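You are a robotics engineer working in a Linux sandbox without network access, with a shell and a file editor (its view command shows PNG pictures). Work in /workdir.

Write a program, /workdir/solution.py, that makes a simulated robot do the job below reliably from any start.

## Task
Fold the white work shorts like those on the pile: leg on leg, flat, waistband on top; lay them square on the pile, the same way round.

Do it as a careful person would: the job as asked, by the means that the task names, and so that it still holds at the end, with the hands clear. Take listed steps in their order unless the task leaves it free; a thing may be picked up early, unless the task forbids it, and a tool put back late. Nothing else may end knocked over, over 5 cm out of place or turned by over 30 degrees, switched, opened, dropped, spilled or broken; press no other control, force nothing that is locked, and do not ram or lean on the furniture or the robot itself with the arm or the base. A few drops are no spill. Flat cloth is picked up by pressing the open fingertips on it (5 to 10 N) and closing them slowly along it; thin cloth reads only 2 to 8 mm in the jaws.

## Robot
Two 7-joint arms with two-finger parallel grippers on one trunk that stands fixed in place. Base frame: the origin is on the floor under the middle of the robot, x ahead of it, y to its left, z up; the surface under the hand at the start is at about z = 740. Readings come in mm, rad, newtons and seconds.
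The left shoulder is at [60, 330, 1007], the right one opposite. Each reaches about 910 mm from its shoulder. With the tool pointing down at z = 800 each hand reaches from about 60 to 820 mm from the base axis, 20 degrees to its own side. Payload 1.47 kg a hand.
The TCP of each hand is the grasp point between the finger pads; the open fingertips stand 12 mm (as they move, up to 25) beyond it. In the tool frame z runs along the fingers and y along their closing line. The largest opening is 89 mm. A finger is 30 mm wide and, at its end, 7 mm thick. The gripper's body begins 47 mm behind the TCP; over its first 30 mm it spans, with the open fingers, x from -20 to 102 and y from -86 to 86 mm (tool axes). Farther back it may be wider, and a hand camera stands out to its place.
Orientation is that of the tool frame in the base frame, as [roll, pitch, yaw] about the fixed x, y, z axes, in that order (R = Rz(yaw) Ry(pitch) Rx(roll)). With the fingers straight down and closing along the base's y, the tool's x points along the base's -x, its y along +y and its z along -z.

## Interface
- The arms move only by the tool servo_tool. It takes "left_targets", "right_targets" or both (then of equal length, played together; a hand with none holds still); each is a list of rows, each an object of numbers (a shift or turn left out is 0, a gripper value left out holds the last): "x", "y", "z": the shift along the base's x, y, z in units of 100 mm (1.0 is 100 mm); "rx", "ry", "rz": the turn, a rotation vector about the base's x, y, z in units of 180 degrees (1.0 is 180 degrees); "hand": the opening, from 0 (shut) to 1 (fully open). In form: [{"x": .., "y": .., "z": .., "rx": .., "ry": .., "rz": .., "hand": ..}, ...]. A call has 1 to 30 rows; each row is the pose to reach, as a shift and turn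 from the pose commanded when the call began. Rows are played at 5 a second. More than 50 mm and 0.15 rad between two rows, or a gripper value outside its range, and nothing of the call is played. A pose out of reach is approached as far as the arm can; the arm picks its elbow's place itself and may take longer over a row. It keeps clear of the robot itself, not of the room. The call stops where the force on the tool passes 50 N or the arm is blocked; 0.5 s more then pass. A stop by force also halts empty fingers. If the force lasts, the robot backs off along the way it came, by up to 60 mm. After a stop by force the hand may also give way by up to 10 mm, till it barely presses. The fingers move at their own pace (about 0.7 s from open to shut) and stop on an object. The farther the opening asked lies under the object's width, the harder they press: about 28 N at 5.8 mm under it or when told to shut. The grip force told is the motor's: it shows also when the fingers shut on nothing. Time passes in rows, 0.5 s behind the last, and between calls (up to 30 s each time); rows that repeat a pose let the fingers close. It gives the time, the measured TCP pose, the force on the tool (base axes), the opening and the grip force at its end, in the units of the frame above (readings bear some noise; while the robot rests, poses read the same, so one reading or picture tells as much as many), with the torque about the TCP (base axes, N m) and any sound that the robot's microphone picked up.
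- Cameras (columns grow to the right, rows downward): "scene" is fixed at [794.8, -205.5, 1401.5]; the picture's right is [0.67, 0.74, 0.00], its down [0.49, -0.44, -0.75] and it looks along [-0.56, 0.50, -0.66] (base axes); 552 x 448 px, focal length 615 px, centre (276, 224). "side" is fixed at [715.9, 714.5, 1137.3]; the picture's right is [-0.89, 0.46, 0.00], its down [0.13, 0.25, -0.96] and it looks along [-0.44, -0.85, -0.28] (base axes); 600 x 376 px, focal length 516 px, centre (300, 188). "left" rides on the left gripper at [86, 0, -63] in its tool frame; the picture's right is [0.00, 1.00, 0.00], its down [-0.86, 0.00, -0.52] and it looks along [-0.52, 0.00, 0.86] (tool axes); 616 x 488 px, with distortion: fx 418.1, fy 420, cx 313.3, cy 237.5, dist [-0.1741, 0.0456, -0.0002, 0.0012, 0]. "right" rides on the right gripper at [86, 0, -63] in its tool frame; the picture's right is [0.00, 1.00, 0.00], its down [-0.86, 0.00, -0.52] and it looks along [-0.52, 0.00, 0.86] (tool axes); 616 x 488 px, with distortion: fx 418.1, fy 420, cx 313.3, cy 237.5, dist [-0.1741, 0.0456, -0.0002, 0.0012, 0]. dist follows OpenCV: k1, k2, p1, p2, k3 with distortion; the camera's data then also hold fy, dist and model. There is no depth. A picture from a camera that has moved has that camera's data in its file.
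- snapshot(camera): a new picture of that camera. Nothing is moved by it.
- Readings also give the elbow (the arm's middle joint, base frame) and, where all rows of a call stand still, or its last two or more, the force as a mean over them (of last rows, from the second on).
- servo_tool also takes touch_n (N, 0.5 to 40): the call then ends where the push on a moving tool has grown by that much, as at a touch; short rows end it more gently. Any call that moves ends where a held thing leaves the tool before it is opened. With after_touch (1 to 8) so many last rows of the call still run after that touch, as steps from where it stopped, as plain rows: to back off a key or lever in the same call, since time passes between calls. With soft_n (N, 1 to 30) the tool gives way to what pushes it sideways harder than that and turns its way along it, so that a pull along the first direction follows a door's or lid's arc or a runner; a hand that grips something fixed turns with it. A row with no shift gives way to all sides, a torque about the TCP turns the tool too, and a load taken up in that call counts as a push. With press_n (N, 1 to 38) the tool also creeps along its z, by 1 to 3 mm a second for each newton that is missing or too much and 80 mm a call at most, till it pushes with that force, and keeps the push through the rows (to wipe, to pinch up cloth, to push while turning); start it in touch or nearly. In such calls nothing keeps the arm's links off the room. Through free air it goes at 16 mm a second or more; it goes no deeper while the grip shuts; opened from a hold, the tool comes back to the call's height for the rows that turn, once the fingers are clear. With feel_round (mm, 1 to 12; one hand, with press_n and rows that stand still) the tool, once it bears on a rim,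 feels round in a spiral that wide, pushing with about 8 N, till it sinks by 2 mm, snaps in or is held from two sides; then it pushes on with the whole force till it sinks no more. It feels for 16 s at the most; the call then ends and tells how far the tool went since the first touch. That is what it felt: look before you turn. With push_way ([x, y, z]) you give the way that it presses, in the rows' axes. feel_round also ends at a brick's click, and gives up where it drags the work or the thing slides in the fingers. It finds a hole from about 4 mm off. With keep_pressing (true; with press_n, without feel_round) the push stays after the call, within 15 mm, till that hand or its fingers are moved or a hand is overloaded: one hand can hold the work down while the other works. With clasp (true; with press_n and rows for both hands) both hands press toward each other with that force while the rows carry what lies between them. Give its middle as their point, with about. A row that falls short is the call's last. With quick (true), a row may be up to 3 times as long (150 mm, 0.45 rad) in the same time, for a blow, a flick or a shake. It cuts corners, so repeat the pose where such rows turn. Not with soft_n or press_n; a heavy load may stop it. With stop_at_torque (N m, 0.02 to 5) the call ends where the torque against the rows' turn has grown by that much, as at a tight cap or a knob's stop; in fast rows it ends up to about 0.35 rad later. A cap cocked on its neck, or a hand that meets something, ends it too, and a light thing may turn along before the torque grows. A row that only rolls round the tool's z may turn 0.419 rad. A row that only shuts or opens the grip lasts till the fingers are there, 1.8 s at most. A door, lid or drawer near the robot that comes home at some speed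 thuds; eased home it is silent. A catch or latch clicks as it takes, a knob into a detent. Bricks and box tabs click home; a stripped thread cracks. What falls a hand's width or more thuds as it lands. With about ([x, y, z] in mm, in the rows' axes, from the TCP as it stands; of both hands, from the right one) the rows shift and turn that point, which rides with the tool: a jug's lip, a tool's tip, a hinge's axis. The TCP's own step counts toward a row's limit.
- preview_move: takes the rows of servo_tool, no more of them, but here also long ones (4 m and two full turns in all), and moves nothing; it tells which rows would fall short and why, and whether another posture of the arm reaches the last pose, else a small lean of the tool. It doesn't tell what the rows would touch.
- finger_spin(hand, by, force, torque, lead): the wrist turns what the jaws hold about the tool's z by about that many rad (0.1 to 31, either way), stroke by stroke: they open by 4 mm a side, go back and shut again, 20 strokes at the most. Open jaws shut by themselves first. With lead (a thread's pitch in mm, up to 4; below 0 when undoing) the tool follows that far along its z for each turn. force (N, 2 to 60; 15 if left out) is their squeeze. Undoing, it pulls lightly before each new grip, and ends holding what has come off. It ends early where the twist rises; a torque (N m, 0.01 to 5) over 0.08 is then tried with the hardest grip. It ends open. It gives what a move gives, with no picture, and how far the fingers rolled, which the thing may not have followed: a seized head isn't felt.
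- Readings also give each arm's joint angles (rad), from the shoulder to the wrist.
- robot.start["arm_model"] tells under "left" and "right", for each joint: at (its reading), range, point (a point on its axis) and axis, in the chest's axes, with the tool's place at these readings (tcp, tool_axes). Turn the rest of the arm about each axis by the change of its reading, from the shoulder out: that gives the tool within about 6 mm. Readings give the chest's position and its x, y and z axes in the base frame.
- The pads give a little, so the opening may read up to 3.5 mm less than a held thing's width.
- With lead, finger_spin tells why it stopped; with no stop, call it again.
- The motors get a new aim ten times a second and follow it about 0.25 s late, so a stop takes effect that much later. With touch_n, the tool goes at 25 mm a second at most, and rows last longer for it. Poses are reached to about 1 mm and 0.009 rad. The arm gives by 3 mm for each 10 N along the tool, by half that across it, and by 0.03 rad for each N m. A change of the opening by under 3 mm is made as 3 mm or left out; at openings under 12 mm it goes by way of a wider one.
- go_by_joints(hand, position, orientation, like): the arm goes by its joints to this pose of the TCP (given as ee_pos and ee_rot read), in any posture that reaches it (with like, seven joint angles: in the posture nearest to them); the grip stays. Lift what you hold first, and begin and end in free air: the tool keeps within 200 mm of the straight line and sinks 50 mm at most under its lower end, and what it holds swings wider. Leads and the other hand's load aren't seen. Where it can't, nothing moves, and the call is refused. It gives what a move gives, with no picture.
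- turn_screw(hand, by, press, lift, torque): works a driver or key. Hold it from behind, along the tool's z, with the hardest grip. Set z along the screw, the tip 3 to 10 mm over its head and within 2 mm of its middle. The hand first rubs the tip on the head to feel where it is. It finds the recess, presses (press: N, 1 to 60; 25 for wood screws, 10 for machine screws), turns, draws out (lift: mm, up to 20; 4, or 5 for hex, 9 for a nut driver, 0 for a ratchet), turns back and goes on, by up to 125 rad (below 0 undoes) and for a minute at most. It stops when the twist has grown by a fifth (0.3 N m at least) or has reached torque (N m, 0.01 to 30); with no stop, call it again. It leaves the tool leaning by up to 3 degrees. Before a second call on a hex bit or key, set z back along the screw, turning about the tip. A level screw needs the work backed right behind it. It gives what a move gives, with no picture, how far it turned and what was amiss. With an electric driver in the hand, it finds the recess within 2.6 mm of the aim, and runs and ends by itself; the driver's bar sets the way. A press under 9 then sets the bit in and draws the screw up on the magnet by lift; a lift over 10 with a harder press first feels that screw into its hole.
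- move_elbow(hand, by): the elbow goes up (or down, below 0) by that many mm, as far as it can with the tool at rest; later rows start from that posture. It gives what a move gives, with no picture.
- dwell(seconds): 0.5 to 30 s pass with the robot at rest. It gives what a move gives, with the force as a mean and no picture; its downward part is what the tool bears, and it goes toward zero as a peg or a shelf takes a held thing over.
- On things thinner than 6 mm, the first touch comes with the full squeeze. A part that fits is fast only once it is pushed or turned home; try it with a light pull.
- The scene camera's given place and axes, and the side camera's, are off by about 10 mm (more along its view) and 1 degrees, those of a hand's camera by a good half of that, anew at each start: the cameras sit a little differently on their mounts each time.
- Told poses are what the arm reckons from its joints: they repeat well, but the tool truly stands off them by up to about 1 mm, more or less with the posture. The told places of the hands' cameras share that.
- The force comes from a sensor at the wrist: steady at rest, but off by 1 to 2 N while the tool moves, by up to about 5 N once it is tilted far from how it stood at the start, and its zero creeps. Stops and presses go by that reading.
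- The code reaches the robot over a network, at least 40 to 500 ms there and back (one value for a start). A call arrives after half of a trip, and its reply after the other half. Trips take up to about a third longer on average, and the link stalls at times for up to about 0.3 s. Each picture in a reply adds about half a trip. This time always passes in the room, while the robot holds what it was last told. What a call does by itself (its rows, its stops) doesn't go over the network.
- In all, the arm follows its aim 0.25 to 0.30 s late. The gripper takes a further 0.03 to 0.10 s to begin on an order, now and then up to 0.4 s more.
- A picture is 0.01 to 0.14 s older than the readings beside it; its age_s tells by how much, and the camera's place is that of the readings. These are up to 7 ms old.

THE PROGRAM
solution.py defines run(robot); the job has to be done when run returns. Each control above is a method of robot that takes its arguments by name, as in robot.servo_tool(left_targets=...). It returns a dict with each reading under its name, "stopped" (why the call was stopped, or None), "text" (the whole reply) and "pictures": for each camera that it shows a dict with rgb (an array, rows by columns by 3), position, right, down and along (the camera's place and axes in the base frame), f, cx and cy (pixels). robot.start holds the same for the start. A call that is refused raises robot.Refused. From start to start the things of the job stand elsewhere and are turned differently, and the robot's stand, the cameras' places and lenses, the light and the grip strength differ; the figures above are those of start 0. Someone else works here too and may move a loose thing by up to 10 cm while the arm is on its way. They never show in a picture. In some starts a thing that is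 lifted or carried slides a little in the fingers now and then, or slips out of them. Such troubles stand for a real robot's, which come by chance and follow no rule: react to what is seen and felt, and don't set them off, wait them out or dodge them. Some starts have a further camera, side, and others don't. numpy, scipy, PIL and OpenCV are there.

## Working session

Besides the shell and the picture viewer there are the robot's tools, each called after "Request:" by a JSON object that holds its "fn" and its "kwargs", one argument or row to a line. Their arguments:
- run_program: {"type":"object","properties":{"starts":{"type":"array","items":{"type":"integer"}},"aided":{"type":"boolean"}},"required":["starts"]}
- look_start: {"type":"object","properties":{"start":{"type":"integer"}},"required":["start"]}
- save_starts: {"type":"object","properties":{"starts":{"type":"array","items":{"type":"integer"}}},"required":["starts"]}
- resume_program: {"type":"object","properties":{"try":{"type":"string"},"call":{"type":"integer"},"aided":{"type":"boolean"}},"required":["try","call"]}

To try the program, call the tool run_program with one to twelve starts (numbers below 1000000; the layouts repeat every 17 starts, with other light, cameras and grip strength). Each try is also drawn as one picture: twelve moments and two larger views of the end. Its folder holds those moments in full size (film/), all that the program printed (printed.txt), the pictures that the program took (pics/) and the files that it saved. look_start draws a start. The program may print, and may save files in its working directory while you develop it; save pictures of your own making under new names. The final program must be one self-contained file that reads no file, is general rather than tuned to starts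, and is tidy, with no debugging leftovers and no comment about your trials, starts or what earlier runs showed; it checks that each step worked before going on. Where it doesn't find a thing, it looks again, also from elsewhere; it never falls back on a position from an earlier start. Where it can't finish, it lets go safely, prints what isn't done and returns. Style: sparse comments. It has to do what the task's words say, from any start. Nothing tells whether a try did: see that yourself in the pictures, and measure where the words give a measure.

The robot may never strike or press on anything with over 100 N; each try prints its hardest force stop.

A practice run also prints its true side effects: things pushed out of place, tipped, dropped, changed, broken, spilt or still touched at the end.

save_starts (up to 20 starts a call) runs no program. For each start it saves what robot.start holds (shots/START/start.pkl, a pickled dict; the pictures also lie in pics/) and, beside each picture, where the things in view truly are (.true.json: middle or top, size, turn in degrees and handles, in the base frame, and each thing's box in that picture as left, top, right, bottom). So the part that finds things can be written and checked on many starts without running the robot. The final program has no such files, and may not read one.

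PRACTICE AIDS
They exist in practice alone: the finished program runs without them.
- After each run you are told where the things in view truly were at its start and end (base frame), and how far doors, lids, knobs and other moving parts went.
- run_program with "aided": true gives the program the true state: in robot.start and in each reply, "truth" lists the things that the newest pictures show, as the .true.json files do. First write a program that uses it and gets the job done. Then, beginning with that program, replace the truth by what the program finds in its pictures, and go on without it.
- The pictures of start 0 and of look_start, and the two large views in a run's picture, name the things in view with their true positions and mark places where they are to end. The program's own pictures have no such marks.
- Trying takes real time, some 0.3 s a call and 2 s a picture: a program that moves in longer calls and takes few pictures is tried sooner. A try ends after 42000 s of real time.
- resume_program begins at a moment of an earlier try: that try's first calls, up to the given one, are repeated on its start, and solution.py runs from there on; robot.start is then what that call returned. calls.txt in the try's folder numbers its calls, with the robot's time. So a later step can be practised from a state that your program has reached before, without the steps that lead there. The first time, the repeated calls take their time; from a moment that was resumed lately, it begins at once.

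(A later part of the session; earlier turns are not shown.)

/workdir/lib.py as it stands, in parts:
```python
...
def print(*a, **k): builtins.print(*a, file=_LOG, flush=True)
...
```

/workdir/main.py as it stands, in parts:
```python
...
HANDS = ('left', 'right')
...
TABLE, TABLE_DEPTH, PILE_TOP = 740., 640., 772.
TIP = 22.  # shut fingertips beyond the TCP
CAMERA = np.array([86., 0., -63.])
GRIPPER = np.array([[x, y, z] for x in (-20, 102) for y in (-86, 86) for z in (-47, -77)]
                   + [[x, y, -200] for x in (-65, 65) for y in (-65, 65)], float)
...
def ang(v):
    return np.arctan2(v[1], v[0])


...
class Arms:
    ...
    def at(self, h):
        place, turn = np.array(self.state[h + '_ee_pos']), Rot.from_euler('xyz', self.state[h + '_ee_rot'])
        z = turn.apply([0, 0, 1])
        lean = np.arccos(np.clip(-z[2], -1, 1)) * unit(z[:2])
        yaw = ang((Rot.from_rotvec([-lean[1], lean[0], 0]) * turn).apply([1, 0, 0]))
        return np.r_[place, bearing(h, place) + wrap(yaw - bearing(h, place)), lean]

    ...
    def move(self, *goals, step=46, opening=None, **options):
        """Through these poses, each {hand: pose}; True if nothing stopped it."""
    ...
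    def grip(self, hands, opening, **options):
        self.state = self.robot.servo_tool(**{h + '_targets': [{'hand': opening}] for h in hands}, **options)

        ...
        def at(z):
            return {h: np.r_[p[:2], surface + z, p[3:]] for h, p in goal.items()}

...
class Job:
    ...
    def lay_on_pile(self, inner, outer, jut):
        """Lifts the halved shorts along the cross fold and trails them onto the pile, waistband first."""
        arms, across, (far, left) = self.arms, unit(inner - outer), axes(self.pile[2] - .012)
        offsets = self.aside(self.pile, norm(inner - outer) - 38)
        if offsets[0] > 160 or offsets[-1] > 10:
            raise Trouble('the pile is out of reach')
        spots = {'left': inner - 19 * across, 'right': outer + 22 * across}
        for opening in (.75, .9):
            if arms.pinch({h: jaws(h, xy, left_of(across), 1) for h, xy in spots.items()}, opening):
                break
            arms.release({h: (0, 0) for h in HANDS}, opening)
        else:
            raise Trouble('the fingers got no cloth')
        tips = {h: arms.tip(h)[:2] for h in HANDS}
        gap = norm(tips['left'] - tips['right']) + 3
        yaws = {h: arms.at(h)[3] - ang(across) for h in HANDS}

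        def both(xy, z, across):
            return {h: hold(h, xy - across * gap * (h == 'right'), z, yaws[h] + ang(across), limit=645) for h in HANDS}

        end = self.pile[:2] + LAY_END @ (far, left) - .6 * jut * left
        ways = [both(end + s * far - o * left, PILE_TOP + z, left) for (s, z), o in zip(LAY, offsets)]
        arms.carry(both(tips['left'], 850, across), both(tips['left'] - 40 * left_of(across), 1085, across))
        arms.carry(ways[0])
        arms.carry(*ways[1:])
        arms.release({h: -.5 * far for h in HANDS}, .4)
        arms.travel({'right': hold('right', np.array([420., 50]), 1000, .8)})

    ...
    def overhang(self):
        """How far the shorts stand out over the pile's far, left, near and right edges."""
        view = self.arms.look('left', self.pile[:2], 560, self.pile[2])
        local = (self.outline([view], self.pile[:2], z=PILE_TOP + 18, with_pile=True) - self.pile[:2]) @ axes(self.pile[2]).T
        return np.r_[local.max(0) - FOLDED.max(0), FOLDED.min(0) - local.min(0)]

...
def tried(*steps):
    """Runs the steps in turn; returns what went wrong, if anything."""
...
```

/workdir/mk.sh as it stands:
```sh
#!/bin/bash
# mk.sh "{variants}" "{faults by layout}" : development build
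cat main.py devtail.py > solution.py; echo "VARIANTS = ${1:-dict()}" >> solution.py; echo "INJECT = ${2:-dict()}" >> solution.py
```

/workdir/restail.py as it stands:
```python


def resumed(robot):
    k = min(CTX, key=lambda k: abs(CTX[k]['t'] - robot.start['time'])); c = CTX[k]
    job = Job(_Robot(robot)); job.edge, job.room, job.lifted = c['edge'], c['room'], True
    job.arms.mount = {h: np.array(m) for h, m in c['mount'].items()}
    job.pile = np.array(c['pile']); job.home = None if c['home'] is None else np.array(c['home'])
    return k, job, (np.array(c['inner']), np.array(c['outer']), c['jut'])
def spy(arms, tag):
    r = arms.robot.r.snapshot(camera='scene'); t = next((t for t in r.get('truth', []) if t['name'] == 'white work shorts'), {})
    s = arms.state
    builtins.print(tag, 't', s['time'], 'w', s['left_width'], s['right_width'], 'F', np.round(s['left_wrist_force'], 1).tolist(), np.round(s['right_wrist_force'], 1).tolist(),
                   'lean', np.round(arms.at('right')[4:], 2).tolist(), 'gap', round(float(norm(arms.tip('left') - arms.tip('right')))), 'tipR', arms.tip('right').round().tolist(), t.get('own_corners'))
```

```bash
cd /workdir && sed -n 250,600p main.py
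```

```text
def resample(polygon, step):
    closed = np.r_[polygon, polygon[:1]]
    run = np.r_[0, np.cumsum(norm(np.diff(closed, axis=0)))]
    return np.stack([np.interp(np.arange(0, run[-1], step), run, c) for c in closed.T], -1)


def find_pile(view, edge):
    """Place (x, y, turn) of the folded pairs' outline, and how well it fits, up to 1."""
    signed = cv2.GaussianBlur((view.cloth(edge) * 2. - 1) * view.clear(), (0, 0), 1.5)
    rim = resample(FOLDED, 8)
    inward = np.array([left_of(unit(d)) for d in np.roll(rim, 1, 0) - np.roll(rim, -1, 0)])

    def fit(place, depth):
        inside, outside = (view.sample(signed, place[..., None, :2] + (rim + d * inward) @ turn, PILE_TOP)
                           for d in (depth, -depth) for turn in [axes(place.flat[2])])
        return (inside - outside).mean(-1) / 2

    spots = grid(np.arange(edge + 130, edge + 520, 14), view.place[1] + np.arange(-400, 400, 14)).reshape(-1, 2)
    spots = spots[view.sample(signed, spots, PILE_TOP) > .5]
    if not len(spots):
        return None, 0
    tries = np.array([np.c_[spots, np.full(len(spots), a)] for a in np.arange(-.8, .81, .1)])
    place = tries.reshape(-1, 3)[np.argmax([fit(t, 16) for t in tries])]
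    for depth in (10, 4, 1):
        first = place + np.r_[[np.zeros(3)], np.diag([depth, depth, depth / 200])]
        place = minimize(lambda p: -fit(p, depth), place, method='Nelder-Mead', options={'initial_simplex': first}).x
    return place, fit(place, 10)


def waist_corners(view, outline, sure=False):
    """Square corners with the waistband's stitching, as (score, tip, along band, along seam).

    Sure ones also show a long run of the stitching and of the side seam."""
    n = len(outline)
    ahead, behind = np.roll(outline, -14, 0) - outline, np.roll(outline, 14, 0) - outline
    bend = np.arctan2(ahead[:, 0] * behind[:, 1] - ahead[:, 1] * behind[:, 0], (ahead * behind).sum(1)) % (2 * np.pi)
    free = view.sample(view.clear(), outline, TABLE + 8) > .99
    found = []
    for i in np.nonzero(bend < (2.35 if sure else 2.2))[0]:
        if bend[i] > bend[np.arange(i - 12, i + 13) % n].min() or not free[np.arange(i - 25, i + 26) % n].all():
            continue
        a, b = (outline[(i + way * np.arange(90)) % n] for way in (1, -1))
        da, db = (unit(s[13:20].mean(0) - s[4:10].mean(0)) for s in (a, b))
        square = np.exp(-((np.arccos(da @ db) - 1.66) / .3) ** 2)
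        if square < .05:
            continue
        tip = a[4:20].mean(0) + da * np.linalg.solve(np.c_[da, -db], b[4:20].mean(0) - a[4:20].mean(0))[0]
        sharp = 1 / (1 + (norm(outline - tip).min() / 2.6) ** 4)
        for seam, band, down in ((a, db, da), (b, da, db)):
            outward = (seam[38] - tip) @ unit(down * (down @ band) - band)
            straight = np.exp(-(max(outward - 2, 0) / 3) ** 2)
            if not sure or ((seam[-1] - tip) @ down > 62 and view.stitching(tip, band, down, 70, .3) > .02):
                stitched = np.tanh(40 * view.stitching(tip, band, down, 20, .3))
                found.append((stitched * square * sharp * straight, (tip + outline[i]) / 2, band, down))
    return sorted(found, key=lambda c: -c[0])


def waistband(view, outline):
    """The corners of the waistband, if it is the far edge of this outline."""
    left, right = (np.argmax(outline @ (1, .8 * SIDE[h])) for h in HANDS)
    edge = np.roll(outline, -right, 0)[:(left - right) % len(outline) + 1]
    if not 290 < norm(edge[-1] - edge[0]) < len(edge) < 430:
        return None
    starts = np.linspace(12, len(edge) - 83, 5).astype(int)
    runs = [unit(edge[i + 70] - edge[i]) for i in starts]
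    if np.median([view.stitching(edge[i], run, left_of(run), 70, .1) for i, run in zip(starts, runs)]) > .014:
        return {'left': edge[-1], 'right': edge[0]}


def extreme(outline, near, way, radius=50):
    close = outline[norm(outline - near) < radius]
    if not len(close):
        raise Trouble('a corner of the shorts is not where it was laid')
    return close[np.argmax(close @ way)]


class Arms:
    """Moves, pinches and pictures."""

    def __init__(self, robot):
        self.robot, self.state = robot, robot.start
        self.mount = {h: np.zeros(6) for h in HANDS}

    def at(self, h):
        place, turn = np.array(self.state[h + '_ee_pos']), Rot.from_euler('xyz', self.state[h + '_ee_rot'])
        z = turn.apply([0, 0, 1])
        lean = np.arccos(np.clip(-z[2], -1, 1)) * unit(z[:2])
        yaw = ang((Rot.from_rotvec([-lean[1], lean[0], 0]) * turn).apply([1, 0, 0]))
        return np.r_[place, bearing(h, place) + wrap(yaw - bearing(h, place)), lean]

    def tip(self, h):
        p = self.at(h)
        return p[:3] + TIP * orient(p).apply([0, 0, 1])

    def holds(self, h):
        return 1.2 < self.state[h + '_width'] < 25

    def move(self, *goals, step=46, opening=None, **options):
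        """Through these poses, each {hand: pose}; True if nothing stopped it."""
        now = {h: self.at(h) for goal in goals for h in goal}
        rows = []
        for goal in goals:
            shift = {h: goal.get(h, now[h]) - now[h] for h in now}
            turn = .36 if options.get('quick') else .115
            n = int(max(1 + max(norm(d[:3]) / step, norm(d[3:]) / turn) for d in shift.values()))
            rows += [{h: now[h] + shift[h] * (i + 1) / n for h in now} for i in range(n)]
            now = rows[-1]
        for first in range(0, len(rows), 30):
            targets = {}
            for h in now:
                start = self.at(h)
                steps = [np.r_[(r[h] - start)[:3] / 100, (orient(r[h]) * orient(start).inv()).as_rotvec() / np.pi]
                         for r in rows[first:first + 30]]
                hand = {} if opening is None else {'hand': opening}
                targets[h + '_targets'] = [dict(zip(('x', 'y', 'z', 'rx', 'ry', 'rz'), s.tolist()), **hand) for s in steps]
            try:
                self.state = self.robot.servo_tool(**targets, **options)
            except self.robot.Refused:
                return False
            if self.state['stopped']:
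                return False
        return True

    def carry(self, *goals, **options):
        for h in goals[-1]:
            self.tuck_elbow(h)
        done = all(self.holds(h) for h in goals[-1]) and self.move(*goals, **options)
        if not all(self.holds(h) for h in goals[-1]):
            raise Trouble('the cloth slipped out of the fingers')
        if not done or any(norm((self.at(h) - p)[:3]) > 25 for h, p in goals[-1].items()):
            raise Trouble('an arm did not get through')

    def tuck_elbow(self, h):
        outward = SIDE[h] * left_of(vec(bearing(h, self.at(h))))
        if (self.state[h + '_elbow'][:2] - SHOULDER[h]) @ outward > 80:
            with suppress(self.robot.Refused):
                self.state = self.robot.move_elbow(hand=h, by=200)

    def travel(self, goal, opening=1):
        """With empty hands, one after the other; long ways go by the joints, which keeps the elbow up."""
        for h, p in goal.items():
            way, facing = p - self.at(h), bearing(h, p)
            if norm(way[:3]) > 100 or norm(way[3:]) > .3 or abs(self.state[h + '_joint angles'][2]) > .8:
                upright = [-SIDE[h] * facing, 0, 0, 1.9, 0, 1.3, SIDE[h] * wrap(p[3] - facing)]
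                with suppress(self.robot.Refused):
                    self.state = self.robot.go_by_joints(hand=h, position=p[:3].tolist(), like=np.clip(upright, -3, 3).tolist(),
                                                         orientation=orient(p).as_euler('xyz').tolist())
                    if self.state['stopped']:
                        raise Trouble('an arm did not get through')
        self.move(goal, goal, goal, step=120, quick=True, opening=opening)

    def grip(self, hands, opening, **options):
        self.state = self.robot.servo_tool(**{h + '_targets': [{'hand': opening}] for h in hands}, **options)

    def pinch(self, goal, opening=.55, surface=TABLE):
        """Presses the open fingertips on the cloth and shuts them; True if each hand has cloth."""
        def at(z):
            return {h: np.r_[p[:2], surface + z, p[3:]] for h, p in goal.items()}

        self.travel({h: hold(h, p[:2], surface + 130, p[3], p[4:]) for h, p in goal.items()}, opening)
        self.move(at(80), at(60), step=60, quick=True)
        if any(norm((self.at(h) - p)[:3]) > 12 for h, p in at(60).items()):
            raise Trouble('the cloth is out of reach')
        for h in goal:
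            self.move({h: at(10)[h]}, step=5, touch_n=4)
        self.grip(goal, 0, press_n=7)
        return all(self.holds(h) for h in goal)

    def release(self, ways, opening=.45):
        """Opens these hands and draws each off, first a little along its way."""
        self.grip(ways, opening)
        now = {h: (self.tip(h), self.at(h)) for h in ways}
        self.move(*[{h: hold(h, t[:2] + np.multiply(ways[h], off), t[2] + up, p[3], p[4:], 645) for h, (t, p) in now.items()}
                    for off, up in ((22, 28), (28, 110))])

    def picture(self, h):
        return View(self.robot.snapshot(camera=h)['pictures'][h], self.mount[h])

    def look(self, h, xy, height, yaw=None, alone=True):
        goal = {k: parked(k) for k in HANDS if alone and k != h}
        goal[h] = eye(h, xy, height, bearing(h, xy) if yaw is None else yaw)
        self.travel(goal)
        return self.picture(h)


class Job:
    def __init__(self, robot):
        self.arms = Arms(robot)
        self.edge = self.room = self.pile = self.home = self.shorts = None
        self.lifted, self.retakes = False, 0

    def survey(self):
        """Finds the table's edge, the pile, the shorts and the free room, and calibrates the cameras."""
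        arms, pictures = self.arms, {h: [] for h in HANDS}

        def both(left, right):
            arms.travel({'left': eye('left', *left), 'right': eye('right', *right)})
            for h in HANDS:
                pictures[h].append(arms.picture(h).data)

        arms.travel({h: parked(h) for h in HANDS})
        both((np.array([500., 420]), 600, 0), (np.array([500., -180]), 600, 0))
        self.edge = table_edge([View(pictures[h][0]) for h in HANDS])
        middle = self.edge + 260
        both((np.array([middle, 480]), 420, -.9), (np.array([middle, -250]), 400, .9))
        both((np.array([middle, 330]), 480, .7), (np.array([middle, -450]), 500, -.4))
        arms.mount = {h: mount_error(pictures[h], self.edge) for h in HANDS}
        views = [View(p, arms.mount[h]) for h in HANDS for p in pictures[h]]
        self.edge = table_edge(views[::3])
        self.pile = max((find_pile(v, self.edge) for v in views[::3]), key=lambda f: f[1])[0]
        self.locate_pile()
        if not self.locate_shorts(views[::3]):
            raise Trouble('the shorts were not found')
        things = [o for o in self.outlines(views[3::2], 100)
                  if o[:, 1].mean() < self.shorts[1] - 230 and self.edge < o[:, 0].mean() < self.edge + 540]
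        self.room = max([o[:, 1].max() + 30 for o in things] + [-620])

    def locate_pile(self):
        spots = [] if self.pile is None else [self.pile]
        for spot in spots + [np.array([self.edge + 280, y, 0]) for y in (600, 300, 0)]:
            place, fit = find_pile(self.arms.look('left', spot[:2], 520, spot[2]), self.edge)
            if fit > .5 and norm(place[:2] - spot[:2]) > 40:
                place, fit = find_pile(self.arms.look('left', place[:2], 520, place[2]), self.edge)
            if fit > .8:
                self.pile = place
                return
        raise Trouble('the pile was not found')

    def locate_shorts(self, views=()):
        """True if the shorts lie on the table."""
        def largest(views):
            seen = [(cv2.contourArea(o.astype(np.float32)), o.mean(0)) for o in self.outlines(views)]
            seen = [s for s in seen if s[1][1] < self.pile[1] + 100 and s[1][0] > self.edge]
            return max(seen, key=lambda s: s[0], default=(0, None))

        area, self.shorts = largest(views)
        for h, y in (('left', 100), ('right', -250), ('left', 400)):
            if area < 25000:
                area, self.shorts = largest([self.arms.look(h, np.array([self.edge + 280, y]), 600, 0)])
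        return area >= 25000

    def pile_outline(self):
        return self.pile[:2] + FOLDED @ axes(self.pile[2])

    def outlines(self, views, least=3000, z=TABLE + 8, with_pile=False):
        """Outlines of white things, counter-clockwise, a point for each mm."""
        origin = np.array([self.edge - 50, -850])
        spots = origin + grid(np.arange(TABLE_DEPTH + 50), np.arange(1850))
        seen = np.zeros(spots.shape[:2])
        for view in views:
            mask = view.cloth(self.edge)
            if not with_pile:
                pile = view.pixels(resample(self.pile_outline(), 20), PILE_TOP - 8).astype(np.int32)
                mask &= 1 - cv2.dilate(cv2.fillPoly(np.zeros_like(mask), [pile], 1), disk(25))
            seen = np.maximum(seen, view.sample(mask, spots, z))
        contours = cv2.findContours((seen > .4).astype(np.uint8), cv2.RETR_EXTERNAL, cv2.CHAIN_APPROX_NONE)[0]
        return [resample(origin + gaussian_filter1d(c[:, 0, ::-1] * 1., 1, axis=0, mode='wrap'), 1)
                for c in contours if cv2.contourArea(c) > least]

    def outline(self, views, near, **options):
        seen = self.outlines(views, **options)
        if not seen:
            raise Trouble('the shorts are not in view')
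        return max(seen, key=lambda o: cv2.pointPolygonTest(o.astype(np.float32), tuple(map(float, near)), True))

    def place_to_spread(self):
        """Middle of the waistband of the spread shorts."""
        low, high = self.room + 350, self.pile_outline()[:, 1].min() - 320
        return np.array([max(730, self.edge + 500), max(min(0, high), min(low, high + 35))])

    def take(self, h, xy, along, inward, yaw=None, **options):
        other = HANDS[h == 'left']
        if not self.arms.holds(other) and norm((self.arms.at(other) - parked(other))[:3]) > 20:
            self.arms.travel({other: parked(other)})
        for deeper in (0, 7, 14):
            if self.arms.pinch({h: jaws(h, xy + deeper * inward, along, yaw)}, **options):
                return
            self.arms.release({h: -inward})
        raise Trouble('the fingers got no cloth')

    def inspect(self, tip):
        view = self.arms.look('left', tip, 290)
        return [c for c in waist_corners(view, self.outline([view], tip)) if norm(c[1] - tip) < 25]

    def find_first_corner(self):
        for _ in range(3):
            view = self.arms.look('left', self.shorts, 520)
            outline = self.outline([view], self.shorts)
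            moved, self.shorts = norm(outline.mean(0) - self.shorts), outline.mean(0)
            if moved < 60:
                break
        tips = []
        for _, tip, _, _ in waist_corners(view, outline):
            if all(norm(tip - t) > 10 for t in tips) and tip[0] > self.edge + 25 and norm(tip - SHOULDER['left']) < 850:
                tips.append(tip)
        seen = [c for tip in tips[:3] for c in self.inspect(tip)]
        best = max(seen, key=lambda c: c[0], default=[0])
        again = self.inspect(best[1]) if best[0] > .22 else []
        return again[0][1:] if again and again[0][0] > .12 else None

    def take_first_corner(self, tip, band, seam):
        """Returns the yaw at which the held waistband runs off to the right."""
        facing, inward = bearing('left', tip), unit(band + seam)
        for spot, ridge in ((tip + 5 * band + 9 * seam, band), (tip + 9 * inward, unit(band - seam))):
            turn = wrap(-np.pi / 2 - ang(ridge))
            off = wrap(np.pi / 2 - turn - facing)
            yaw = facing + (off if abs(off) < 2.1 else wrap(off, np.pi))
            if span('left', jaws('left', spot, left_of(ridge), yaw)) < 640:
                break
        self.take('left', spot, left_of(ridge), left_of(ridge) * np.sign(left_of(ridge) @ seam), yaw)
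        return wrap(self.arms.at('left')[3] + turn)

    def place_to_hang(self):
        return np.array([max(300, self.edge + 20), max(self.room + 130, self.place_to_spread()[1] - 220, -230)])

    def trail(self, path, way, yaw):
        """Hangs the shorts from the left hand and trails them over the table, by (ahead, aside, z, lean)."""
        arms, start, self.lifted = self.arms, self.place_to_hang(), True
        if arms.tip('left')[2] < 840:
            arms.carry({'left': hold('left', arms.tip('left')[:2], 870, arms.at('left')[3])})
        arms.carry(*[{'left': hold('left', start + (a, b) @ way, z, yaw, -lean * way[0], 622)}
                     for a, b, z, lean in [(0, 0, 1395, 0)] + path])

    def throw_down(self):
        arms, start = self.arms, self.place_to_hang()
        way = axes(np.arcsin(np.clip((self.pile_outline()[:, 1].min() - 60 - start[1]) / 620, .5, .88)))
        self.trail([(300, 0, 1080, 0), (620, 0, 780, 0)], way, .3)
        self.shorts = start + 330 * way[0]
        arms.release({'left': way[0]})

    def take_tip(self, h, outline, i):
        inward = left_of(unit(outline[(i + 25) % len(outline)] - outline[i - 25]))
        along = inward if norm(outline[i] - SHOULDER[h]) < 680 else left_of(vec(bearing(h, outline[i])))
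        self.take(h, outline[i] + 8 * inward, along, inward)

    def within_reach(self, outline, hands):
        """Which points of an outline one of these hands can pinch, clear of the other things."""
        pile = self.pile_outline().astype(np.float32)
        free = [cv2.pointPolygonTest(pile, tuple(p), True) < -30 for p in outline]
        near = np.min([norm(outline - SHOULDER[h]) for h in hands], 0) < 800
        return near & free & (outline[:, 0] > self.edge + 15) & (outline[:, 1] > self.room + 10)

    def open_out(self, outline):
        """Stretches the shorts between their farthest tip and the one opposite, and lays them down toward the robot.

        Repeated, this brings the hems into the hands, and the waistband comes to lie free at the far side."""
        arms, y, usable = self.arms, self.place_to_spread()[1], self.within_reach(outline, HANDS)
        self.lifted, self.retakes = True, 0
        far = np.argmax(outline[:, 0] * usable)
        other = np.argmax(norm((outline - outline[far]) * (.6, 1)) * usable)
```

```bash
cd /workdir && cat devtail.py; cat exp2.py; cat dry2.py; ls runs | tail -30
```

```text
# ---- development only ----
import builtins, time, zlib, functools, traceback
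_LOG = open('log.txt', 'w'); _T0 = time.time(); _STACK = []
def _log(*a): builtins.print(*a, file=_LOG, flush=True)
def _fmt(v):
    if isinstance(v, SimpleNamespace): v = vars(v)
    if isinstance(v, dict): return '{' + ', '.join(f'{k}: {_fmt(x)}' for k, x in v.items()) + '}'
    if isinstance(v, (list, tuple)): return '[' + ', '.join(_fmt(x) for x in v[:6]) + ']'
    if isinstance(v, np.ndarray): return str(np.round(v, 2).tolist()) if v.size < 12 else f'<{v.shape}>'
    if isinstance(v, (float, np.floating)): return str(round(float(v), 2))
    return str(v) if isinstance(v, (int, str, bool, np.integer, type(None))) else '.'
def _trace(fn, scope=True):
    @functools.wraps(fn)
    def g(*a, **k):
        if scope: _STACK.append(fn.__name__)
        try:
            r = fn(*a, **k); _log('=', fn.__name__, _fmt(r)); return r
        except Trouble as e:
            _log('= TROUBLE', fn.__name__, e); raise
        finally:
            if scope: _STACK.pop()
    return g
for _n, _f in list(vars(Job).items()):
    if callable(_f) and _n not in ('__init__', 'outline', 'outlines', 'pile_outline', 'place_to_spread', 'place_to_hang', 'overview', 'aside', 'within_reach'): setattr(Job, _n, _trace(_f))
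for _n in ('table_edge', 'mount_error', 'find_pile', 'waist_corners'): globals()[_n] = _trace(globals()[_n], False)
class _Robot:
    def __init__(s, r): s.r = r; s.start = r.start; s.Refused = r.Refused; s.n = 0; s.arms = Arms(r)
    def __getattr__(s, name):
        def call(**k):
            if time.time() - _T0 > LIMIT: raise TimeoutError
            s.n += 1; r = getattr(s.r, name)(**k); tag = _STACK[-1] if _STACK else ''
            if name == 'snapshot':
                t = next((t for t in r.get('truth', []) if t['name'] == 'white work shorts'), None)
                p = [(t['centre'], t['yaw']) for t in r.get('truth', []) if t['name'].startswith('folded')]
                _log(f"snap {tag} ('{k['camera']}',)", {**({a: t[a] for a in ('own_corners', 'neck', 'lies_open', 'top_z', 'corners')} if t else {}), 'pile': p})
                return r
            s.arms.state = r
            _log(s.n, '/'.join(_STACK[-2:]), name[:5], 't', r['time'], 'real', round(time.time() - _T0), *[
                f"| {h[0]} {np.round(s.arms.at(h)[:3]).astype(int).tolist()} {np.round(s.arms.at(h)[3:], 2).tolist()} F{round(float(norm(np.array(r[h + '_wrist_force']))), 1)} w{r[h + '_width']} e{np.round(r[h + '_elbow']).astype(int).tolist()} q{np.round(r[h + '_joint angles'], 1).tolist()}"
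                for h in HANDS if h + '_targets' in k or k.get('hand') == h])
            for l in r['text'].split('\n'):
                if l and not l.startswith(('left_', 'right_', 'time', 'chest', 'left joints', 'right joints', 'stops so', 'hardest press')) and 'as much as was asked' not in l: _log('   !', l)
            if tag in SPY and name == 'servo_tool' and len(k.get('left_targets', k.get('right_targets'))) > 3 and not k.get('quick'):
                cam = 'side' if 'side' in s.start['pictures'] else 'scene'
                q = s.r.snapshot(camera=cam); t = next((t for t in q.get('truth', []) if t['name'] == 'white work shorts'), {})
                _log(f"snap spy_{tag} ('{cam}',)", {a: t.get(a) for a in ('own_corners', 'neck')})
            return r
        return call
SPY = (); LIMIT = 9800
_run = run
def run(robot):
    rng = np.random.default_rng(zlib.crc32(robot.start['pictures']['left']['rgb'].tobytes()))
    for name, values in VARIANTS.items():
        globals()[name] = values[rng.integers(len(values))]; _log('variant', name, globals()[name])
    _log('left', robot.start['left_ee_pos'])
    try: _run(_Robot(robot))
    except TimeoutError: _log('= TIMEOUT'); builtins.print('dev time limit')
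_PILE = {0:(506,550),1:(517,533),2:(509,604),3:(575,303),4:(447,506),5:(464,398),6:(435,399),7:(596,423),8:(508,662),9:(468,496),10:(517,493),11:(636,322),12:(482,509),13:(614,336),14:(580,460),15:(493,601),16:(535,704)}
_FAULT = [None]
def _inject(name, when):
    fn = getattr(Job, name)
    def g(self, *a, **k):
        r = fn(self, *a, **k)
        if name == 'survey': _FAULT[0] = INJECT.get(min(_PILE, key=lambda i: norm(self.pile[:2] + (3, 1) - _PILE[i]))); _log('variant FAULT', _FAULT[0])
        elif _FAULT[0] == when: _FAULT[0] = None; _log('= INJECTED', when); raise Trouble('injected')
        return r
    setattr(Job, name, g)
_inject('survey', 0); _inject('measure_half', 'half'); _inject('overhang', 'pile'); _inject('measure_flat', 'flat')
_carry = Arms.carry
def _dropping(self, *goals, **k):
    _carry(self, *goals, **k)
    if _STACK and (_FAULT[0], _STACK[-1]) in (('drop', 'lay_on_pile'), ('hang', 'lay_flat')):
        _FAULT[0] = None; _log('= INJECTED drop'); self.grip(['right'], .3); self.grip(['right'], 0)
Arms.carry = _dropping
_ffc = Job.find_first_corner
def _no_corner(self):
    if _FAULT[0] == 'heap': _FAULT[0] = None; _log('= INJECTED heap'); return None
    return _ffc(self)
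Job.find_first_corner = _no_corner
_tsc = Job.take_second_corner
def _fall(self, yaw):
    if _FAULT[0] == 'fall':
        _FAULT[0] = None; _log('= INJECTED fall'); self.lifted = True; a = self.arms
        a.carry({'left': hold('left', a.tip('left')[:2], 870, a.at('left')[3])}, {'left': hold('left', self.place_to_spread() - (260, 0), 1330, yaw - .9)})
        a.grip(['left'], .3); a.grip(['left'], 0); raise Trouble('fell')
    return _tsc(self, yaw)
Job.take_second_corner = _fall
STOP_FLAT = False
_spread = Job.spread
def _stop(self):
    r = _spread(self)
    if STOP_FLAT and _FAULT[0] is None: _log('= SPREAD_DONE'); raise TimeoutError
    return r
Job.spread = _stop
INJECT = {}
def run(robot):
    k, job, (inner, outer, jut) = resumed(robot)
    arms, across = job.arms, unit(inner - outer)
    spy(arms, 'pinched')
    def lift(heights):
        tips = {h: arms.tip(h)[:2] for h in HANDS}
        for z in heights:
            arms.move({h: hold(h, tips[h], z, arms.at(h)[3]) for h in HANDS}); spy(arms, f'z {z}')
            if arms.state['right_width'] < 4.55: return tips
    tips = lift((765, 785, 815, 850))
    if tips:
        arms.move({h: hold(h, tips[h], 752, arms.at(h)[3]) for h in HANDS})
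        arms.release({'right': (0, 0)}, .9); spy(arms, 'released'); arms.picture('right')
        arms.pinch({'right': jaws('right', outer + 30 * across, left_of(across), 1)}, .9); spy(arms, 'again')
        lift((785, 850))
    arms.pinch = lambda *a, **k: True
    carry = arms.carry
    def logged(*g, **k): carry(*g, **k); spy(arms, 'carried')
    arms.carry = logged
    builtins.print(k, tried(lambda: job.lay_on_pile(inner, outer, jut)), job.overhang().round())
import sys, runpy, numpy as np, tools, dry, ld, itertools
for k in map(int,sys.argv[2:]):
    G=runpy.run_path('solution.py'); G=G['run'].__globals__
    R=ld.Run(f'runs/{sys.argv[1]}_start{k}'); P={}
    for t,f,l in R.T: P.setdefault(t,[]).append(f)
    P.setdefault('find_first_corner',P.get('take_first_corner')); P.setdefault('find_laid_corner',P['measure_flat'][:1]); P.setdefault('shake_out',P['find_first_corner']); P.setdefault('retake_waist',P['shake_out'][:2]+P['measure_flat'][:2]); P.setdefault('take_second_corner',P['measure_flat'][:1]); P.setdefault('take_waist',P['find_first_corner'][:1])
    last={t:(v[:2] if t in('measure_flat',) else v) for t,v in P.items()}; C={t:itertools.cycle(v) for t,v in last.items()}
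    class D(dry.Dry):
        def snapshot(s,camera):
            if camera in ('side','scene'): return {}
            tag=G['_STACK'][-1]; f=next(C.get(tag,C['locate_pile']))
            if tag=='inspect':
                p=np.array(s.cur['left_ee_pos']); f=min(P[tag],key=lambda f:np.linalg.norm(tools.load(f)['position']-p))
            return {'pictures':{camera:tools.load(f)},'text':'','stopped':None}
    G['run'](D(k%17)); print(''.join(l[:330].rstrip()+'\n' for l in open('log.txt') if l[0] in '=v' and 'waist_c' not in l and 'inspect' not in l and 'None' not in l and 'mount' not in l))
015_start116
015_start118
016_start119
016_start120
016_start122
016_start123
016_start125
016_start126
016_start127
016_start128
016_start130
016_start134
016_start139
016_start147
017_start172
017_start173
017_start175
017_start177
017_start179
017_start180
017_start181
017_start182
017_start183
017_start184
017_start185
017_start186
018_start180
019_start180
020_start180
021_start180
```

```bash
cd /workdir && sed -n 594,745p main.py
```

```text
        """Stretches the shorts between their farthest tip and the one opposite, and lays them down toward the robot.

        Repeated, this brings the hems into the hands, and the waistband comes to lie free at the far side."""
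        arms, y, usable = self.arms, self.place_to_spread()[1], self.within_reach(outline, HANDS)
        self.lifted, self.retakes = True, 0
        far = np.argmax(outline[:, 0] * usable)
        other = np.argmax(norm((outline - outline[far]) * (.6, 1)) * usable)
        ends = dict(zip(HANDS, sorted((far, other), key=lambda i: -outline[i, 1])))
        chord = outline[ends['left']] - outline[ends['right']]
        if chord[1] < 200 or not all(self.within_reach(outline, [h])[i] for h, i in ends.items()):
            usable = self.within_reach(outline, ['left'])
            self.take_tip('left', outline, np.argmax(norm(outline - outline.mean(0)) * usable))
            return self.throw_down()
        for h in HANDS:
            self.take_tip(h, outline, ends[h])
        tips, yaws = {h: arms.tip(h)[:2] for h in HANDS}, {h: arms.at(h)[3] + np.pi / 2 - ang(chord) for h in HANDS}
        x, end, half = min(self.edge + 560, 790), max(self.edge + 45, 310), min(norm(chord) / 2 - 30, 250)
        depth = min(abs(chord[0]), 440)

        def tipped(near, angle):
            lift = {h: .95 * depth * vec(angle) * (ends[h] == far) for h in HANDS}
            return {h: hold(h, np.array([near + lift[h][0], tips[h][1]]), 850 + lift[h][1], arms.at(h)[3]) for h in HANDS}

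        def both(x, z, half):
            return {h: hold(h, np.array([x, y + SIDE[h] * half]), z, yaws[h], limit=622) for h in HANDS}

        # Tipping the far end over toward the robot sheds a flap that lies on top.
        near = outline[other, 0]
        arms.carry(tipped(near, .3), tipped(near + 30, 1.1), tipped(490, 2.1), both(x - 250, 1260, half))
        arms.move(both(x - 250, 1260, 275), step=5, touch_n=4)
        half = (arms.tip('left') - arms.tip('right'))[1] / 2 - 8
        arms.carry(both(x, 1260, half), both(x, 1235, half), both(x - 300, 950, half), both(end, 768, half))
        arms.release({h: (-.5, SIDE[h]) for h in HANDS})
        self.shorts = np.array([end + 220, y])

    def take_off_pile(self):
        spot = self.pile[:2] + (10, 0) @ axes(self.pile[2])
        self.take('left', spot, left_of(vec(bearing('left', spot))), np.zeros(2), opening=.4, surface=PILE_TOP)
        self.throw_down()

    def retake_waist(self):
        """Takes both waist corners of shorts that have been lifted before, once these lie free."""
        if not self.locate_shorts():
            self.take_off_pile()
        views = self.overview(self.shorts)
        outline = self.outline(views, self.shorts)
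        corners = waistband(views[0], outline)
        if not corners or self.retakes > 1:
            self.open_out(outline)
            raise Trouble('the waistband did not come free')
        far, left = axes(ang(corners['left'] - corners['right']) - np.pi / 2)
        self.retakes += 1
        for h in HANDS:
            self.take(h, corners[h] - 3 * SIDE[h] * left - 14 * far, left, -SIDE[h] * left)
        return {h: self.arms.at(h)[3] - ang(far) for h in HANDS}

    def take_second_corner(self, yaw):
        """Trails the shorts so that the far end of the waistband lies free, and takes it."""
        arms, way = self.arms, axes(np.pi / 2 - .5)
        for turn in (-.93, -.45, -1.3, -.7) if yaw > 0 else (-.15, .2, -.5, 0):
            self.trail([(300, 0, 1130, 0), (370, -125, 1090, 0), (500, -85, 950, .25), (600, 0, 860, .5)], way, yaw + turn)
            near, grip = self.place_to_hang() + (350, -150) @ way, arms.tip('left')[:2]
            view = arms.look('right', near, 450, alone=False)
            for score, tip, band, seam in waist_corners(view, self.outline([view], near), sure=True):
                if score > .03 and 240 < norm(grip - tip) < 390 and band @ unit(grip - tip) > .5 and seam @ left_of(band) > 0:
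                    turn = wrap(np.pi / 2 - ang(band))
                    self.take('right', tip + 14 * band + 8 * seam, left_of(band), seam, -np.pi / 2 - turn)
                    return arms.at('right')[3] + turn
            arms.travel({'right': parked('right')})
        raise Trouble('the second corner of the waistband was not found')

    def lay_flat(self, yaws):
        """Hangs the shorts from both waist corners, stretches the waistband and lays them down."""
        arms, (x, y) = self.arms, self.place_to_spread()

        def both(x, z, half, lean=0):
            return {h: hold(h, np.array([x, y + SIDE[h] * half]), z, yaws[h], (lean, 0), 622) for h in HANDS}

        tips = {h: arms.tip(h)[:2] for h in HANDS}
        middle = (tips['left'] + tips['right']) / 2
        half, near = min(150, norm(tips['left'] - middle)), max(250, x - 520)
        arms.carry({h: hold(h, t + 15 * unit(middle - t), 880, arms.at(h)[3]) for h, t in tips.items()},
                   both(near, 1245, half, .2))
        arms.move(both(near, 1245, 195, .2), step=5, touch_n=5)
        half = (arms.tip('left') - arms.tip('right'))[1] / 2 - 3
        arms.carry(both(near + 45, 1200, half, .1), both(x - 230, 980, half), both(x - 15, 765, half))
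        arms.release({h: (1, .3 * SIDE[h]) for h in HANDS})
        return {h: np.array([x, y + SIDE[h] * (half + 10)]) for h in HANDS}

    def overview(self, middle):
        h = 'left' if middle[1] > -60 else 'right'
        return [self.arms.look(h, middle + (x, 0), 560, 0) for x in (110, -130)]

    def measure_flat(self, corners):
        """Corners and axes of the spread shorts, and how much each leg lacks of its width."""
        middle = (corners['left'] + corners['right']) / 2 - (240, 0)
        outline = self.outline(self.overview(middle), middle + (100, 0))
        waist = {h: extreme(outline, corners[h], (1, SIDE[h])) for h in HANDS}
        frame = axes(ang(waist['left'] - waist['right']) - np.pi / 2)
        flat = SimpleNamespace(waist=waist, frame=frame, top=(waist['left'] + waist['right']) / 2, hem={}, lack={})
        up, across = ((outline - flat.top) @ frame.T).T
        if norm(waist['left'] - waist['right']) < 300 or not 430 < -up.min() < 540:
            raise Trouble('the shorts did not open')
        for h in HANDS:
            out = across * SIDE[h]
            cuts = [np.sort(np.r_[0, out[(np.abs(up - u) < .7) & (out > -8)]]) for u in (-220, -320, -380, -435)]
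            widths = [c[-1] - max(c[c < c[-1] - 50], default=0) for c in cuts]
            flat.lack[h] = max(np.subtract((250, 262, 257, 250), widths))
            flat.hem[h] = outline[np.argmax(out - up)]
        return flat

    def smooth_leg(self, h, flat):
        """Pulls a leg out straight by the corner of its hem."""
        arms, far, out = self.arms, flat.frame[0], SIDE[h] * flat.frame[1]
        self.take(h, flat.hem[h] - 4 * out + 17 * far, out, -out)
        start, to, yaw = arms.tip(h)[:2], flat.top - 441 * far + 290 * out, arms.at(h)[3]
        arms.carry(*[{h: hold(h, start + (to - start) * t, z, yaw)} for t, z in ((.25, 772), (.75, 772), (1, 762))], step=30)
        arms.release({h: out})
        return self.measure_flat(flat.waist)

    def untuck(self, h, flat):
        """Lifts a hem beside its corner and drags it inward, so that a corner that is turned under rolls out."""
        arms, far, out = self.arms, flat.frame[0], SIDE[h] * flat.frame[1]
        self.take(h, flat.hem[h] - 80 * out + 15 * far, out, far)
        start, yaw = arms.tip(h)[:2] + 10 * far, arms.at(h)[3]
        arms.carry(*[{h: hold(h, start - inward * out, z, yaw)} for inward, z in ((10, 880), (20, 830), (80, 770))], step=30)
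        arms.release({h: -far})
        return self.measure_flat(flat.waist)

    def take_waist(self):
        corner = self.find_first_corner()
        if not corner:
            self.open_out(self.outline(self.overview(self.shorts), self.shorts))
            raise Trouble('no corner of the waistband was found')
        yaw = self.take_first_corner(*corner)
        return {'left': yaw, 'right': self.take_second_corner(yaw)}

    def spread(self):
        corners = self.lay_flat(self.retake_waist() if self.lifted else self.take_waist())
        self.shorts = (corners['left'] + corners['right']) / 2 - (240, 0)
        flat = self.measure_flat(corners)
        if max(flat.lack.values()) > 200:
            self.retakes += 1
            raise Trouble('the shorts did not open')
        for h in HANDS:
            swung = h == 'right' and (flat.top - flat.hem[h]) @ flat.frame[1] < 275
            if flat.lack[h] > 22 or swung:
                flat = self.smooth_leg(h, flat)
            if flat.lack[h] > 25:
                flat = self.smooth_leg(h, self.untuck(h, flat))
        if max(flat.lack.values()) > 25:
            raise Trouble('the shorts did not lie flat')
```

```bash
cd /workdir && for r in 018 019 020 021; do echo == $r; cat runs/${r}_start180/printed.txt | cut -c1-330; done; sed -n 95,112p runs/017_start182/calls.txt | cut -c1-200
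```

```text
== 018
before t 186.8 w 7.0 10.7 F [-0.4, -0.5, 6.9] [0.2, -0.6, 7.8] lean [0.01, 0.0] gap 229 tipR [484.0, -205.0, 748.0] [[314.0, -239.0, 764.0], [302.0, -241.0, 746.0], [727.0, -121.0, 757.0], [719.0, -129.0, 768.0]]
lift t 188.8 w 6.3 5.9 F [0.1, -0.8, -0.9] [-0.3, 0.7, -0.6] lean [-0.01, -0.0] gap 235 tipR [481.0, -209.0, 846.0] [[356.0, -241.0, 759.0], [346.0, -242.0, 745.0], [677.0, -126.0, 756.0], [669.0, -135.0, 765.0]]
lift t 191.0 w 6.3 5.9 F [-0.2, -0.6, -1.6] [0.2, 0.8, -0.7] lean [0.0, -0.0] gap 231 tipR [524.0, -210.0, 1086.0] [[465.0, -235.0, 913.0], [490.0, -251.0, 897.0], [524.0, -117.0, 838.0], [547.0, -127.0, 855.0]]
before t 191.0 w 6.3 5.9 F [-0.2, -0.6, -1.6] [0.2, 0.8, -0.7] lean [0.0, -0.0] gap 231 tipR [524.0, -210.0, 1086.0] [[475.0, -236.0, 910.0], [502.0, -251.0, 895.0], [538.0, -118.0, 838.0], [559.0, -128.0, 856.0]]
carry 0.4 t 193.1 w 6.3 5.9 F [0.0, -0.3, -1.4] [-0.1, 0.5, -1.2] lean [0.22, 0.26] gap 229 tipR [564.0, 10.0, 1072.0] [[531.0, -11.0, 896.0], [552.0, -23.0, 882.0], [601.0, 98.0, 829.0], [621.0, 84.0, 848.0]]
carry 0.7 t 194.8 w 6.3 5.9 F [-0.5, -0.9, -1.0] [-0.1, 0.2, -0.8] lean [0.4, 0.47] gap 228 tipR [597.0, 174.0, 1070.0] [[570.0, 151.0, 895.0], [595.0, 142.0, 881.0], [633.0, 250.0, 827.0], [654.0, 233.0, 847.0]]
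carry 1 t 196.7 w 6.3 5.9 F [-1.3, -2.8, -1.3] [0.7, 2.9, -2.0] lean [0.56, 0.66] gap 233 tipR [623.0, 339.0, 1059.0] [[591.0, 334.0, 886.0], [620.0, 316.0, 871.0], [688.0, 405.0, 824.0], [704.0, 385.0, 846.0]]
before t 196.7 w 6.3 5.9 F [-1.3, -2.8, -1.3] [0.7, 2.9, -2.0] lean [0.56, 0.66] gap 233 tipR [623.0, 339.0, 1059.0] [[588.0, 336.0, 887.0], [618.0, 314.0, 873.0], [687.0, 403.0, 825.0], [704.0, 382.0, 847.0]]
lay a t 198.3 w 6.3 5.9 F [-0.3, -1.3, -1.3] [0.5, 1.3, -1.3] lean [0.39, 0.54] gap 233 tipR [558.0, 365.0, 965.0] [[521.0, 354.0, 788.0], [549.0, 335.0, 774.0], [666.0, 417.0, 747.0], [669.0, 401.0, 760.0]]
lay b t 200.6 w 6.3 6.3 F [1.4, -0.4, 1.8] [0.3, -0.5, 2.2] lean [0.18, 0.44] gap 231 tipR [386.0, 435.0, 795.0] [[510.0, 346.0, 773.0], [527.0, 329.0, 783.0], [643.0, 434.0, 792.0], [628.0, 435.0, 807.0]]
180 None [11.  2. -2. 10.]
== 019
pinched t 185.9 w 8.1 11.1 F [0.3, 0.4, 8.0] [0.3, 0.1, 7.6] lean [0.01, 0.0] gap 230 tipR [484.0, -205.0, 748.0] [[312.0, -239.0, 763.0], [300.0, -241.0, 746.0], [727.0, -122.0, 756.0], [720.0, -131.0, 767.0]]
z 765 t 186.9 w 6.3 6.3 F [0.2, -0.2, -0.6] [-0.1, 0.3, 0.3] lean [-0.01, -0.0] gap 233 tipR [481.0, -207.0, 761.0] [[312.0, -240.0, 760.0], [300.0, -241.0, 745.0], [724.0, -120.0, 757.0], [715.0, -129.0, 768.0]]
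z 785 t 187.9 w 6.3 6.3 F [0.0, -0.9, -0.6] [-0.3, 0.4, -0.2] lean [0.0, -0.0] gap 231 tipR [484.0, -205.0, 785.0] [[319.0, -241.0, 759.0], [309.0, -242.0, 745.0], [722.0, -121.0, 757.0], [713.0, -129.0, 767.0]]
z 815 t 188.9 w 6.3 6.3 F [-0.4, -0.3, -0.4] [-0.1, -0.1, -0.5] lean [-0.0, 0.01] gap 230 tipR [484.0, -205.0, 815.0] [[337.0, -242.0, 759.0], [326.0, -243.0, 745.0], [707.0, -122.0, 756.0], [698.0, -131.0, 766.0]]
z 850 t 189.9 w 6.3 6.3 F [0.3, -0.3, -0.6] [-0.2, 0.5, 0.2] lean [-0.0, -0.0] gap 231 tipR [484.0, -206.0, 850.0] [[365.0, -240.0, 759.0], [356.0, -244.0, 746.0], [678.0, -121.0, 756.0], [670.0, -131.0, 765.0]]
carried t 192.4 w 6.3 6.3 F [-0.2, -0.6, -1.4] [-0.2, 0.4, -1.0] lean [-0.0, -0.0] gap 233 tipR [521.0, -211.0, 1085.0] [[460.0, -232.0, 912.0], [485.0, -252.0, 897.0], [525.0, -116.0, 838.0], [549.0, -125.0, 855.0]]
carried t 196.2 w 5.9 5.9 F [0.3, -1.5, -1.2] [-0.5, 1.7, -1.5] lean [0.86, 0.83] gap 233 tipR [723.0, 303.0, 1061.0] [[730.0, 286.0, 881.0], [763.0, 286.0, 874.0], [739.0, 398.0, 825.0], [766.0, 393.0, 850.0]]
carried t 200.0 w 6.3 5.2 F [1.6, -0.1, 1.4] [0.0, 0.6, -0.1] lean [0.0, 0.0] gap 233 tipR [470.0, 246.0, 793.0] [[605.0, 265.0, 741.0], [642.0, 262.0, 744.0], [666.0, 402.0, 759.0], [660.0, 399.0, 784.0]]
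186 None [ 63. 157.  24. -11.]
== 020
state t 191.8 w 5.9 4.4 F [-0.4, -0.8, -2.0] [0.1, 1.5, -1.0] lean [0.56, 0.66] gap 232 tipR [625.0, 338.0, 1060.0] [[607.0, 316.0, 888.0], [689.0, 518.0, 745.0], [758.0, 508.0, 790.0], [706.0, 388.0, 844.0]]
== 021
state t 188.3 w 5.9 10.4 F [-0.1, -0.6, -2.3] [-0.2, 0.6, -0.8] lean [-0.01, -0.0] gap 236 tipR [522.0, -212.0, 1081.0] [[514.0, -235.0, 898.0], [511.0, -26.0, 753.0], [590.0, -53.0, 811.0], [594.0, -126.0, 856.0]]
95 206.3 s go_by_joints
96 207.8 s servo_tool
97 208.3 s snapshot
98 212.9 s go_by_joints
99 215.1 s go_by_joints
100 216.8 s servo_tool
101 218.3 s servo_tool
102 221.1 s servo_tool
103 224.1 s servo_tool
104 227.3 s servo_tool
105 230.1 s servo_tool
106 233.8 s servo_tool
107 237.5 s servo_tool
108 239.1 s servo_tool
109 241.6 s servo_tool
110 244.8 s go_by_joints
111 246.3 s servo_tool
112 248.7 s go_by_joints
```

```bash
cd /workdir && for d in runs/01[0-4]_start*; do [ -f $d/log.txt ] || continue; python3 - "$d" <<'E'
import sys,re
d=sys.argv[1]; out=[]
for l in open(d+'/log.txt'):
    if 'lay_on_pile' in l and ' servo' in l and l.count('|')==2:
        w=re.findall(r' w([\d.]+)',l); z=re.findall(r'\| [lr] \[-?\d+, -?\d+, (\d+)\]',l)
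        if float(w[0])<26: out.append(f'{w[0]}/{w[1]}@{z[1]}')
if out: print(d[5:], ' '.join(out))
E
done
```

```text
010_start17 8.4/8.0@770 5.7/7.6@1102 5.7/7.1@1071 5.2/7.1@810
010_start18 7.1/6.8@770 4.8/6.5@1102 4.8/6.5@1074 4.8/6.0@810
010_start19 10.0/8.3@772 7.7/6.5@1102 7.7/5.6@1075 7.7/5.6@813
010_start20 8.1/7.5@771 6.5/7.5@1103 6.5/7.3@1083 6.5/6.8@816
010_start21 10.8/12.7@770 10.0/12.7@1103 10.0/12.4@1071 10.0/11.1@818
010_start25 10.0/6.8@771 4.4/6.4@1103 4.0/6.0@1073 4.4/6.0@809
010_start26 7.6/9.9@770 5.6/6.3@1101 5.6/6.3@1074 5.3/5.9@811
010_start27 6.4/9.2@772 6.0/8.0@1102 6.0/7.6@1078 6.0/7.6@814
010_start32 7.8/8.5@771 7.0/5.2@1102 7.0/5.2@1072 6.7/4.8@809
010_start33 8.8/9.6@770 8.0/8.8@1102 8.0/8.8@1073 8.0/7.7@807
011_start23 6.9/11.2@771 6.4/7.6@1101 6.4/6.9@1077 6.4/6.9@816
011_start24 10.3/12.0@770 10.1/10.1@1103 9.6/9.6@1068 10.1/7.7@816
011_start29 8.7/7.5@770 6.4/6.7@1101 6.4/6.4@1068 6.4/6.4@814
011_start31 10.4/8.7@771 10.1/7.2@1102 9.7/6.1@1067 9.7/5.5@818
011_start34 8.4/6.4@771 8.0/6.4@1102 7.6/0.0@1066
011_start37 7.6/8.0@771 3.2/6.8@1100 3.2/6.4@1080 3.6/6.4@817
011_start39 7.2/7.2@773 6.5/6.5@1101 6.8/6.5@1079 6.8/6.5@819
011_start43 8.8/8.8@770
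011_start50 7.9/7.6@770 7.6/6.5@1103 7.6/6.5@1068 7.6/6.5@816
012_start35 8.0/11.6@770 6.8/8.4@1101 6.5/6.8@1070 6.8/6.8@821
012_start41 7.9/7.9@772 6.5/6.5@1101 6.5/6.5@1066 6.8/6.5@818
012_start42 10.0/8.4@771 9.6/8.0@1103 9.2/7.2@1072 9.6/6.8@815
012_start49 6.0/7.2@769 5.2/7.2@1101 5.2/7.2@1068 5.2/6.8@816
012_start54 8.0/7.1@770 7.1/6.9@1103 7.1/6.9@1081 7.1/7.1@814
012_start62 6.8/10.6@770 5.3/4.9@1102 5.3/4.9@1073 5.3/4.9@817
012_start71 7.2/8.5@770 6.0/7.5@1103 6.0/7.5@1081 6.4/7.5@816
012_start79 10.3/7.6@770 8.5/6.9@1101 8.5/6.9@1077 8.5/6.9@817
014_start10 7.6/7.2@772 6.4/5.6@1102 6.4/5.2@1076 6.4/5.2@812
014_start13 7.2/8.5@772 6.8/7.2@1102 6.8/7.2@1076 7.2/6.8@814
014_start29 6.1/10.7@769 4.3/6.7@1102 4.3/6.1@1070 4.9/5.2@815
014_start3 8.2/9.0@772 5.9/7.0@1100 5.9/6.6@1081 6.6/6.6@816
014_start31 11.2/8.4@772 8.7/6.1@1102 8.4/6.1@1069 8.7/6.1@816
014_start36 8.1/6.7@769 7.2/6.4@1101 7.2/6.4@1071 7.2/6.4@814
014_start38 8.2/9.2@770 6.9/7.3@1102 6.9/6.9@1070 7.3/6.3@816
014_start49 6.8/8.0@770 6.8/7.6@1102 6.8/7.6@1066 7.2/7.2@817
014_start5 7.7/7.7@770 7.3/7.7@1102 7.3/7.3@1077 7.7/7.3@817
014_start7 7.6/6.4@769 5.2/6.4@1103 5.2/6.0@1070 5.6/6.0@817
014_start8 9.2/9.2@770 8.8/7.2@1102 8.8/7.2@1070 8.8/7.2@814
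```

```bash
cd /workdir && python3 - <<'E'
s=open('main.py').read()

s=s.replace('''    def release(self, ways, opening=.45):
''','''    def firm_up(self, h):
        """Eases the pinched cloth off the table; jaws that a wad props open would lose the lower layers."""
        down = {k: self.at(k) for k in HANDS}
        up = {k: p + (0, 0, 17, 0, 0, 0) for k, p in down.items()}
        self.move(up)
        for _ in range(2):
            if self.state[h + '_width'] > WAD:
                self.grip([h], .3)
                self.move({h: down[h] - (0, 0, 15, 0, 0, 0)}, step=5, touch_n=4)
                self.grip([h], 0, press_n=7)
                self.move({h: up[h]})

    def release(self, ways, opening=.45):
''')
s=s.replace('''TIP = 22.  # shut fingertips beyond the TCP
''','''TIP = 22.  # shut fingertips beyond the TCP
WAD = 8.4  # both legs lie thinner than this in the jaws
''')
s=s.replace('''        yaws = {h: arms.at(h)[3] - ang(across) for h in HANDS}

        def both(xy, z, across):''','''        yaws = {h: arms.at(h)[3] - ang(across) for h in HANDS}
        arms.firm_up('right')

        def both(xy, z, across):''')
open('main.py','w').write(s)
E
cat > exp4.py <<'E'
def run(robot):
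    global CTX
    CTX = {FORCE: CTX[FORCE]}
    k, job, (inner, outer, jut) = resumed(robot)
    arms = job.arms; s = robot.start
    builtins.print('start', s['time'], s['left_width'], s['right_width'])
    pinch = arms.pinch; arms.pinch = lambda *a, **k: True
    carry = arms.carry
    def logged(*g, **k):
        carry(*g, **k); builtins.print('carried', arms.state['time'], arms.state['left_width'], arms.state['right_width'])
    arms.carry = logged
    builtins.print(k, tried(lambda: job.lay_on_pile(inner, outer, jut)), job.overhang().round()); spy(arms, 'end')
E
./mk.sh; cat ctx.txt restail.py exp4.py >> solution.py; echo "FORCE = 182" >> solution.py; python3 -m py_compile solution.py
```

```text
(no output)
```

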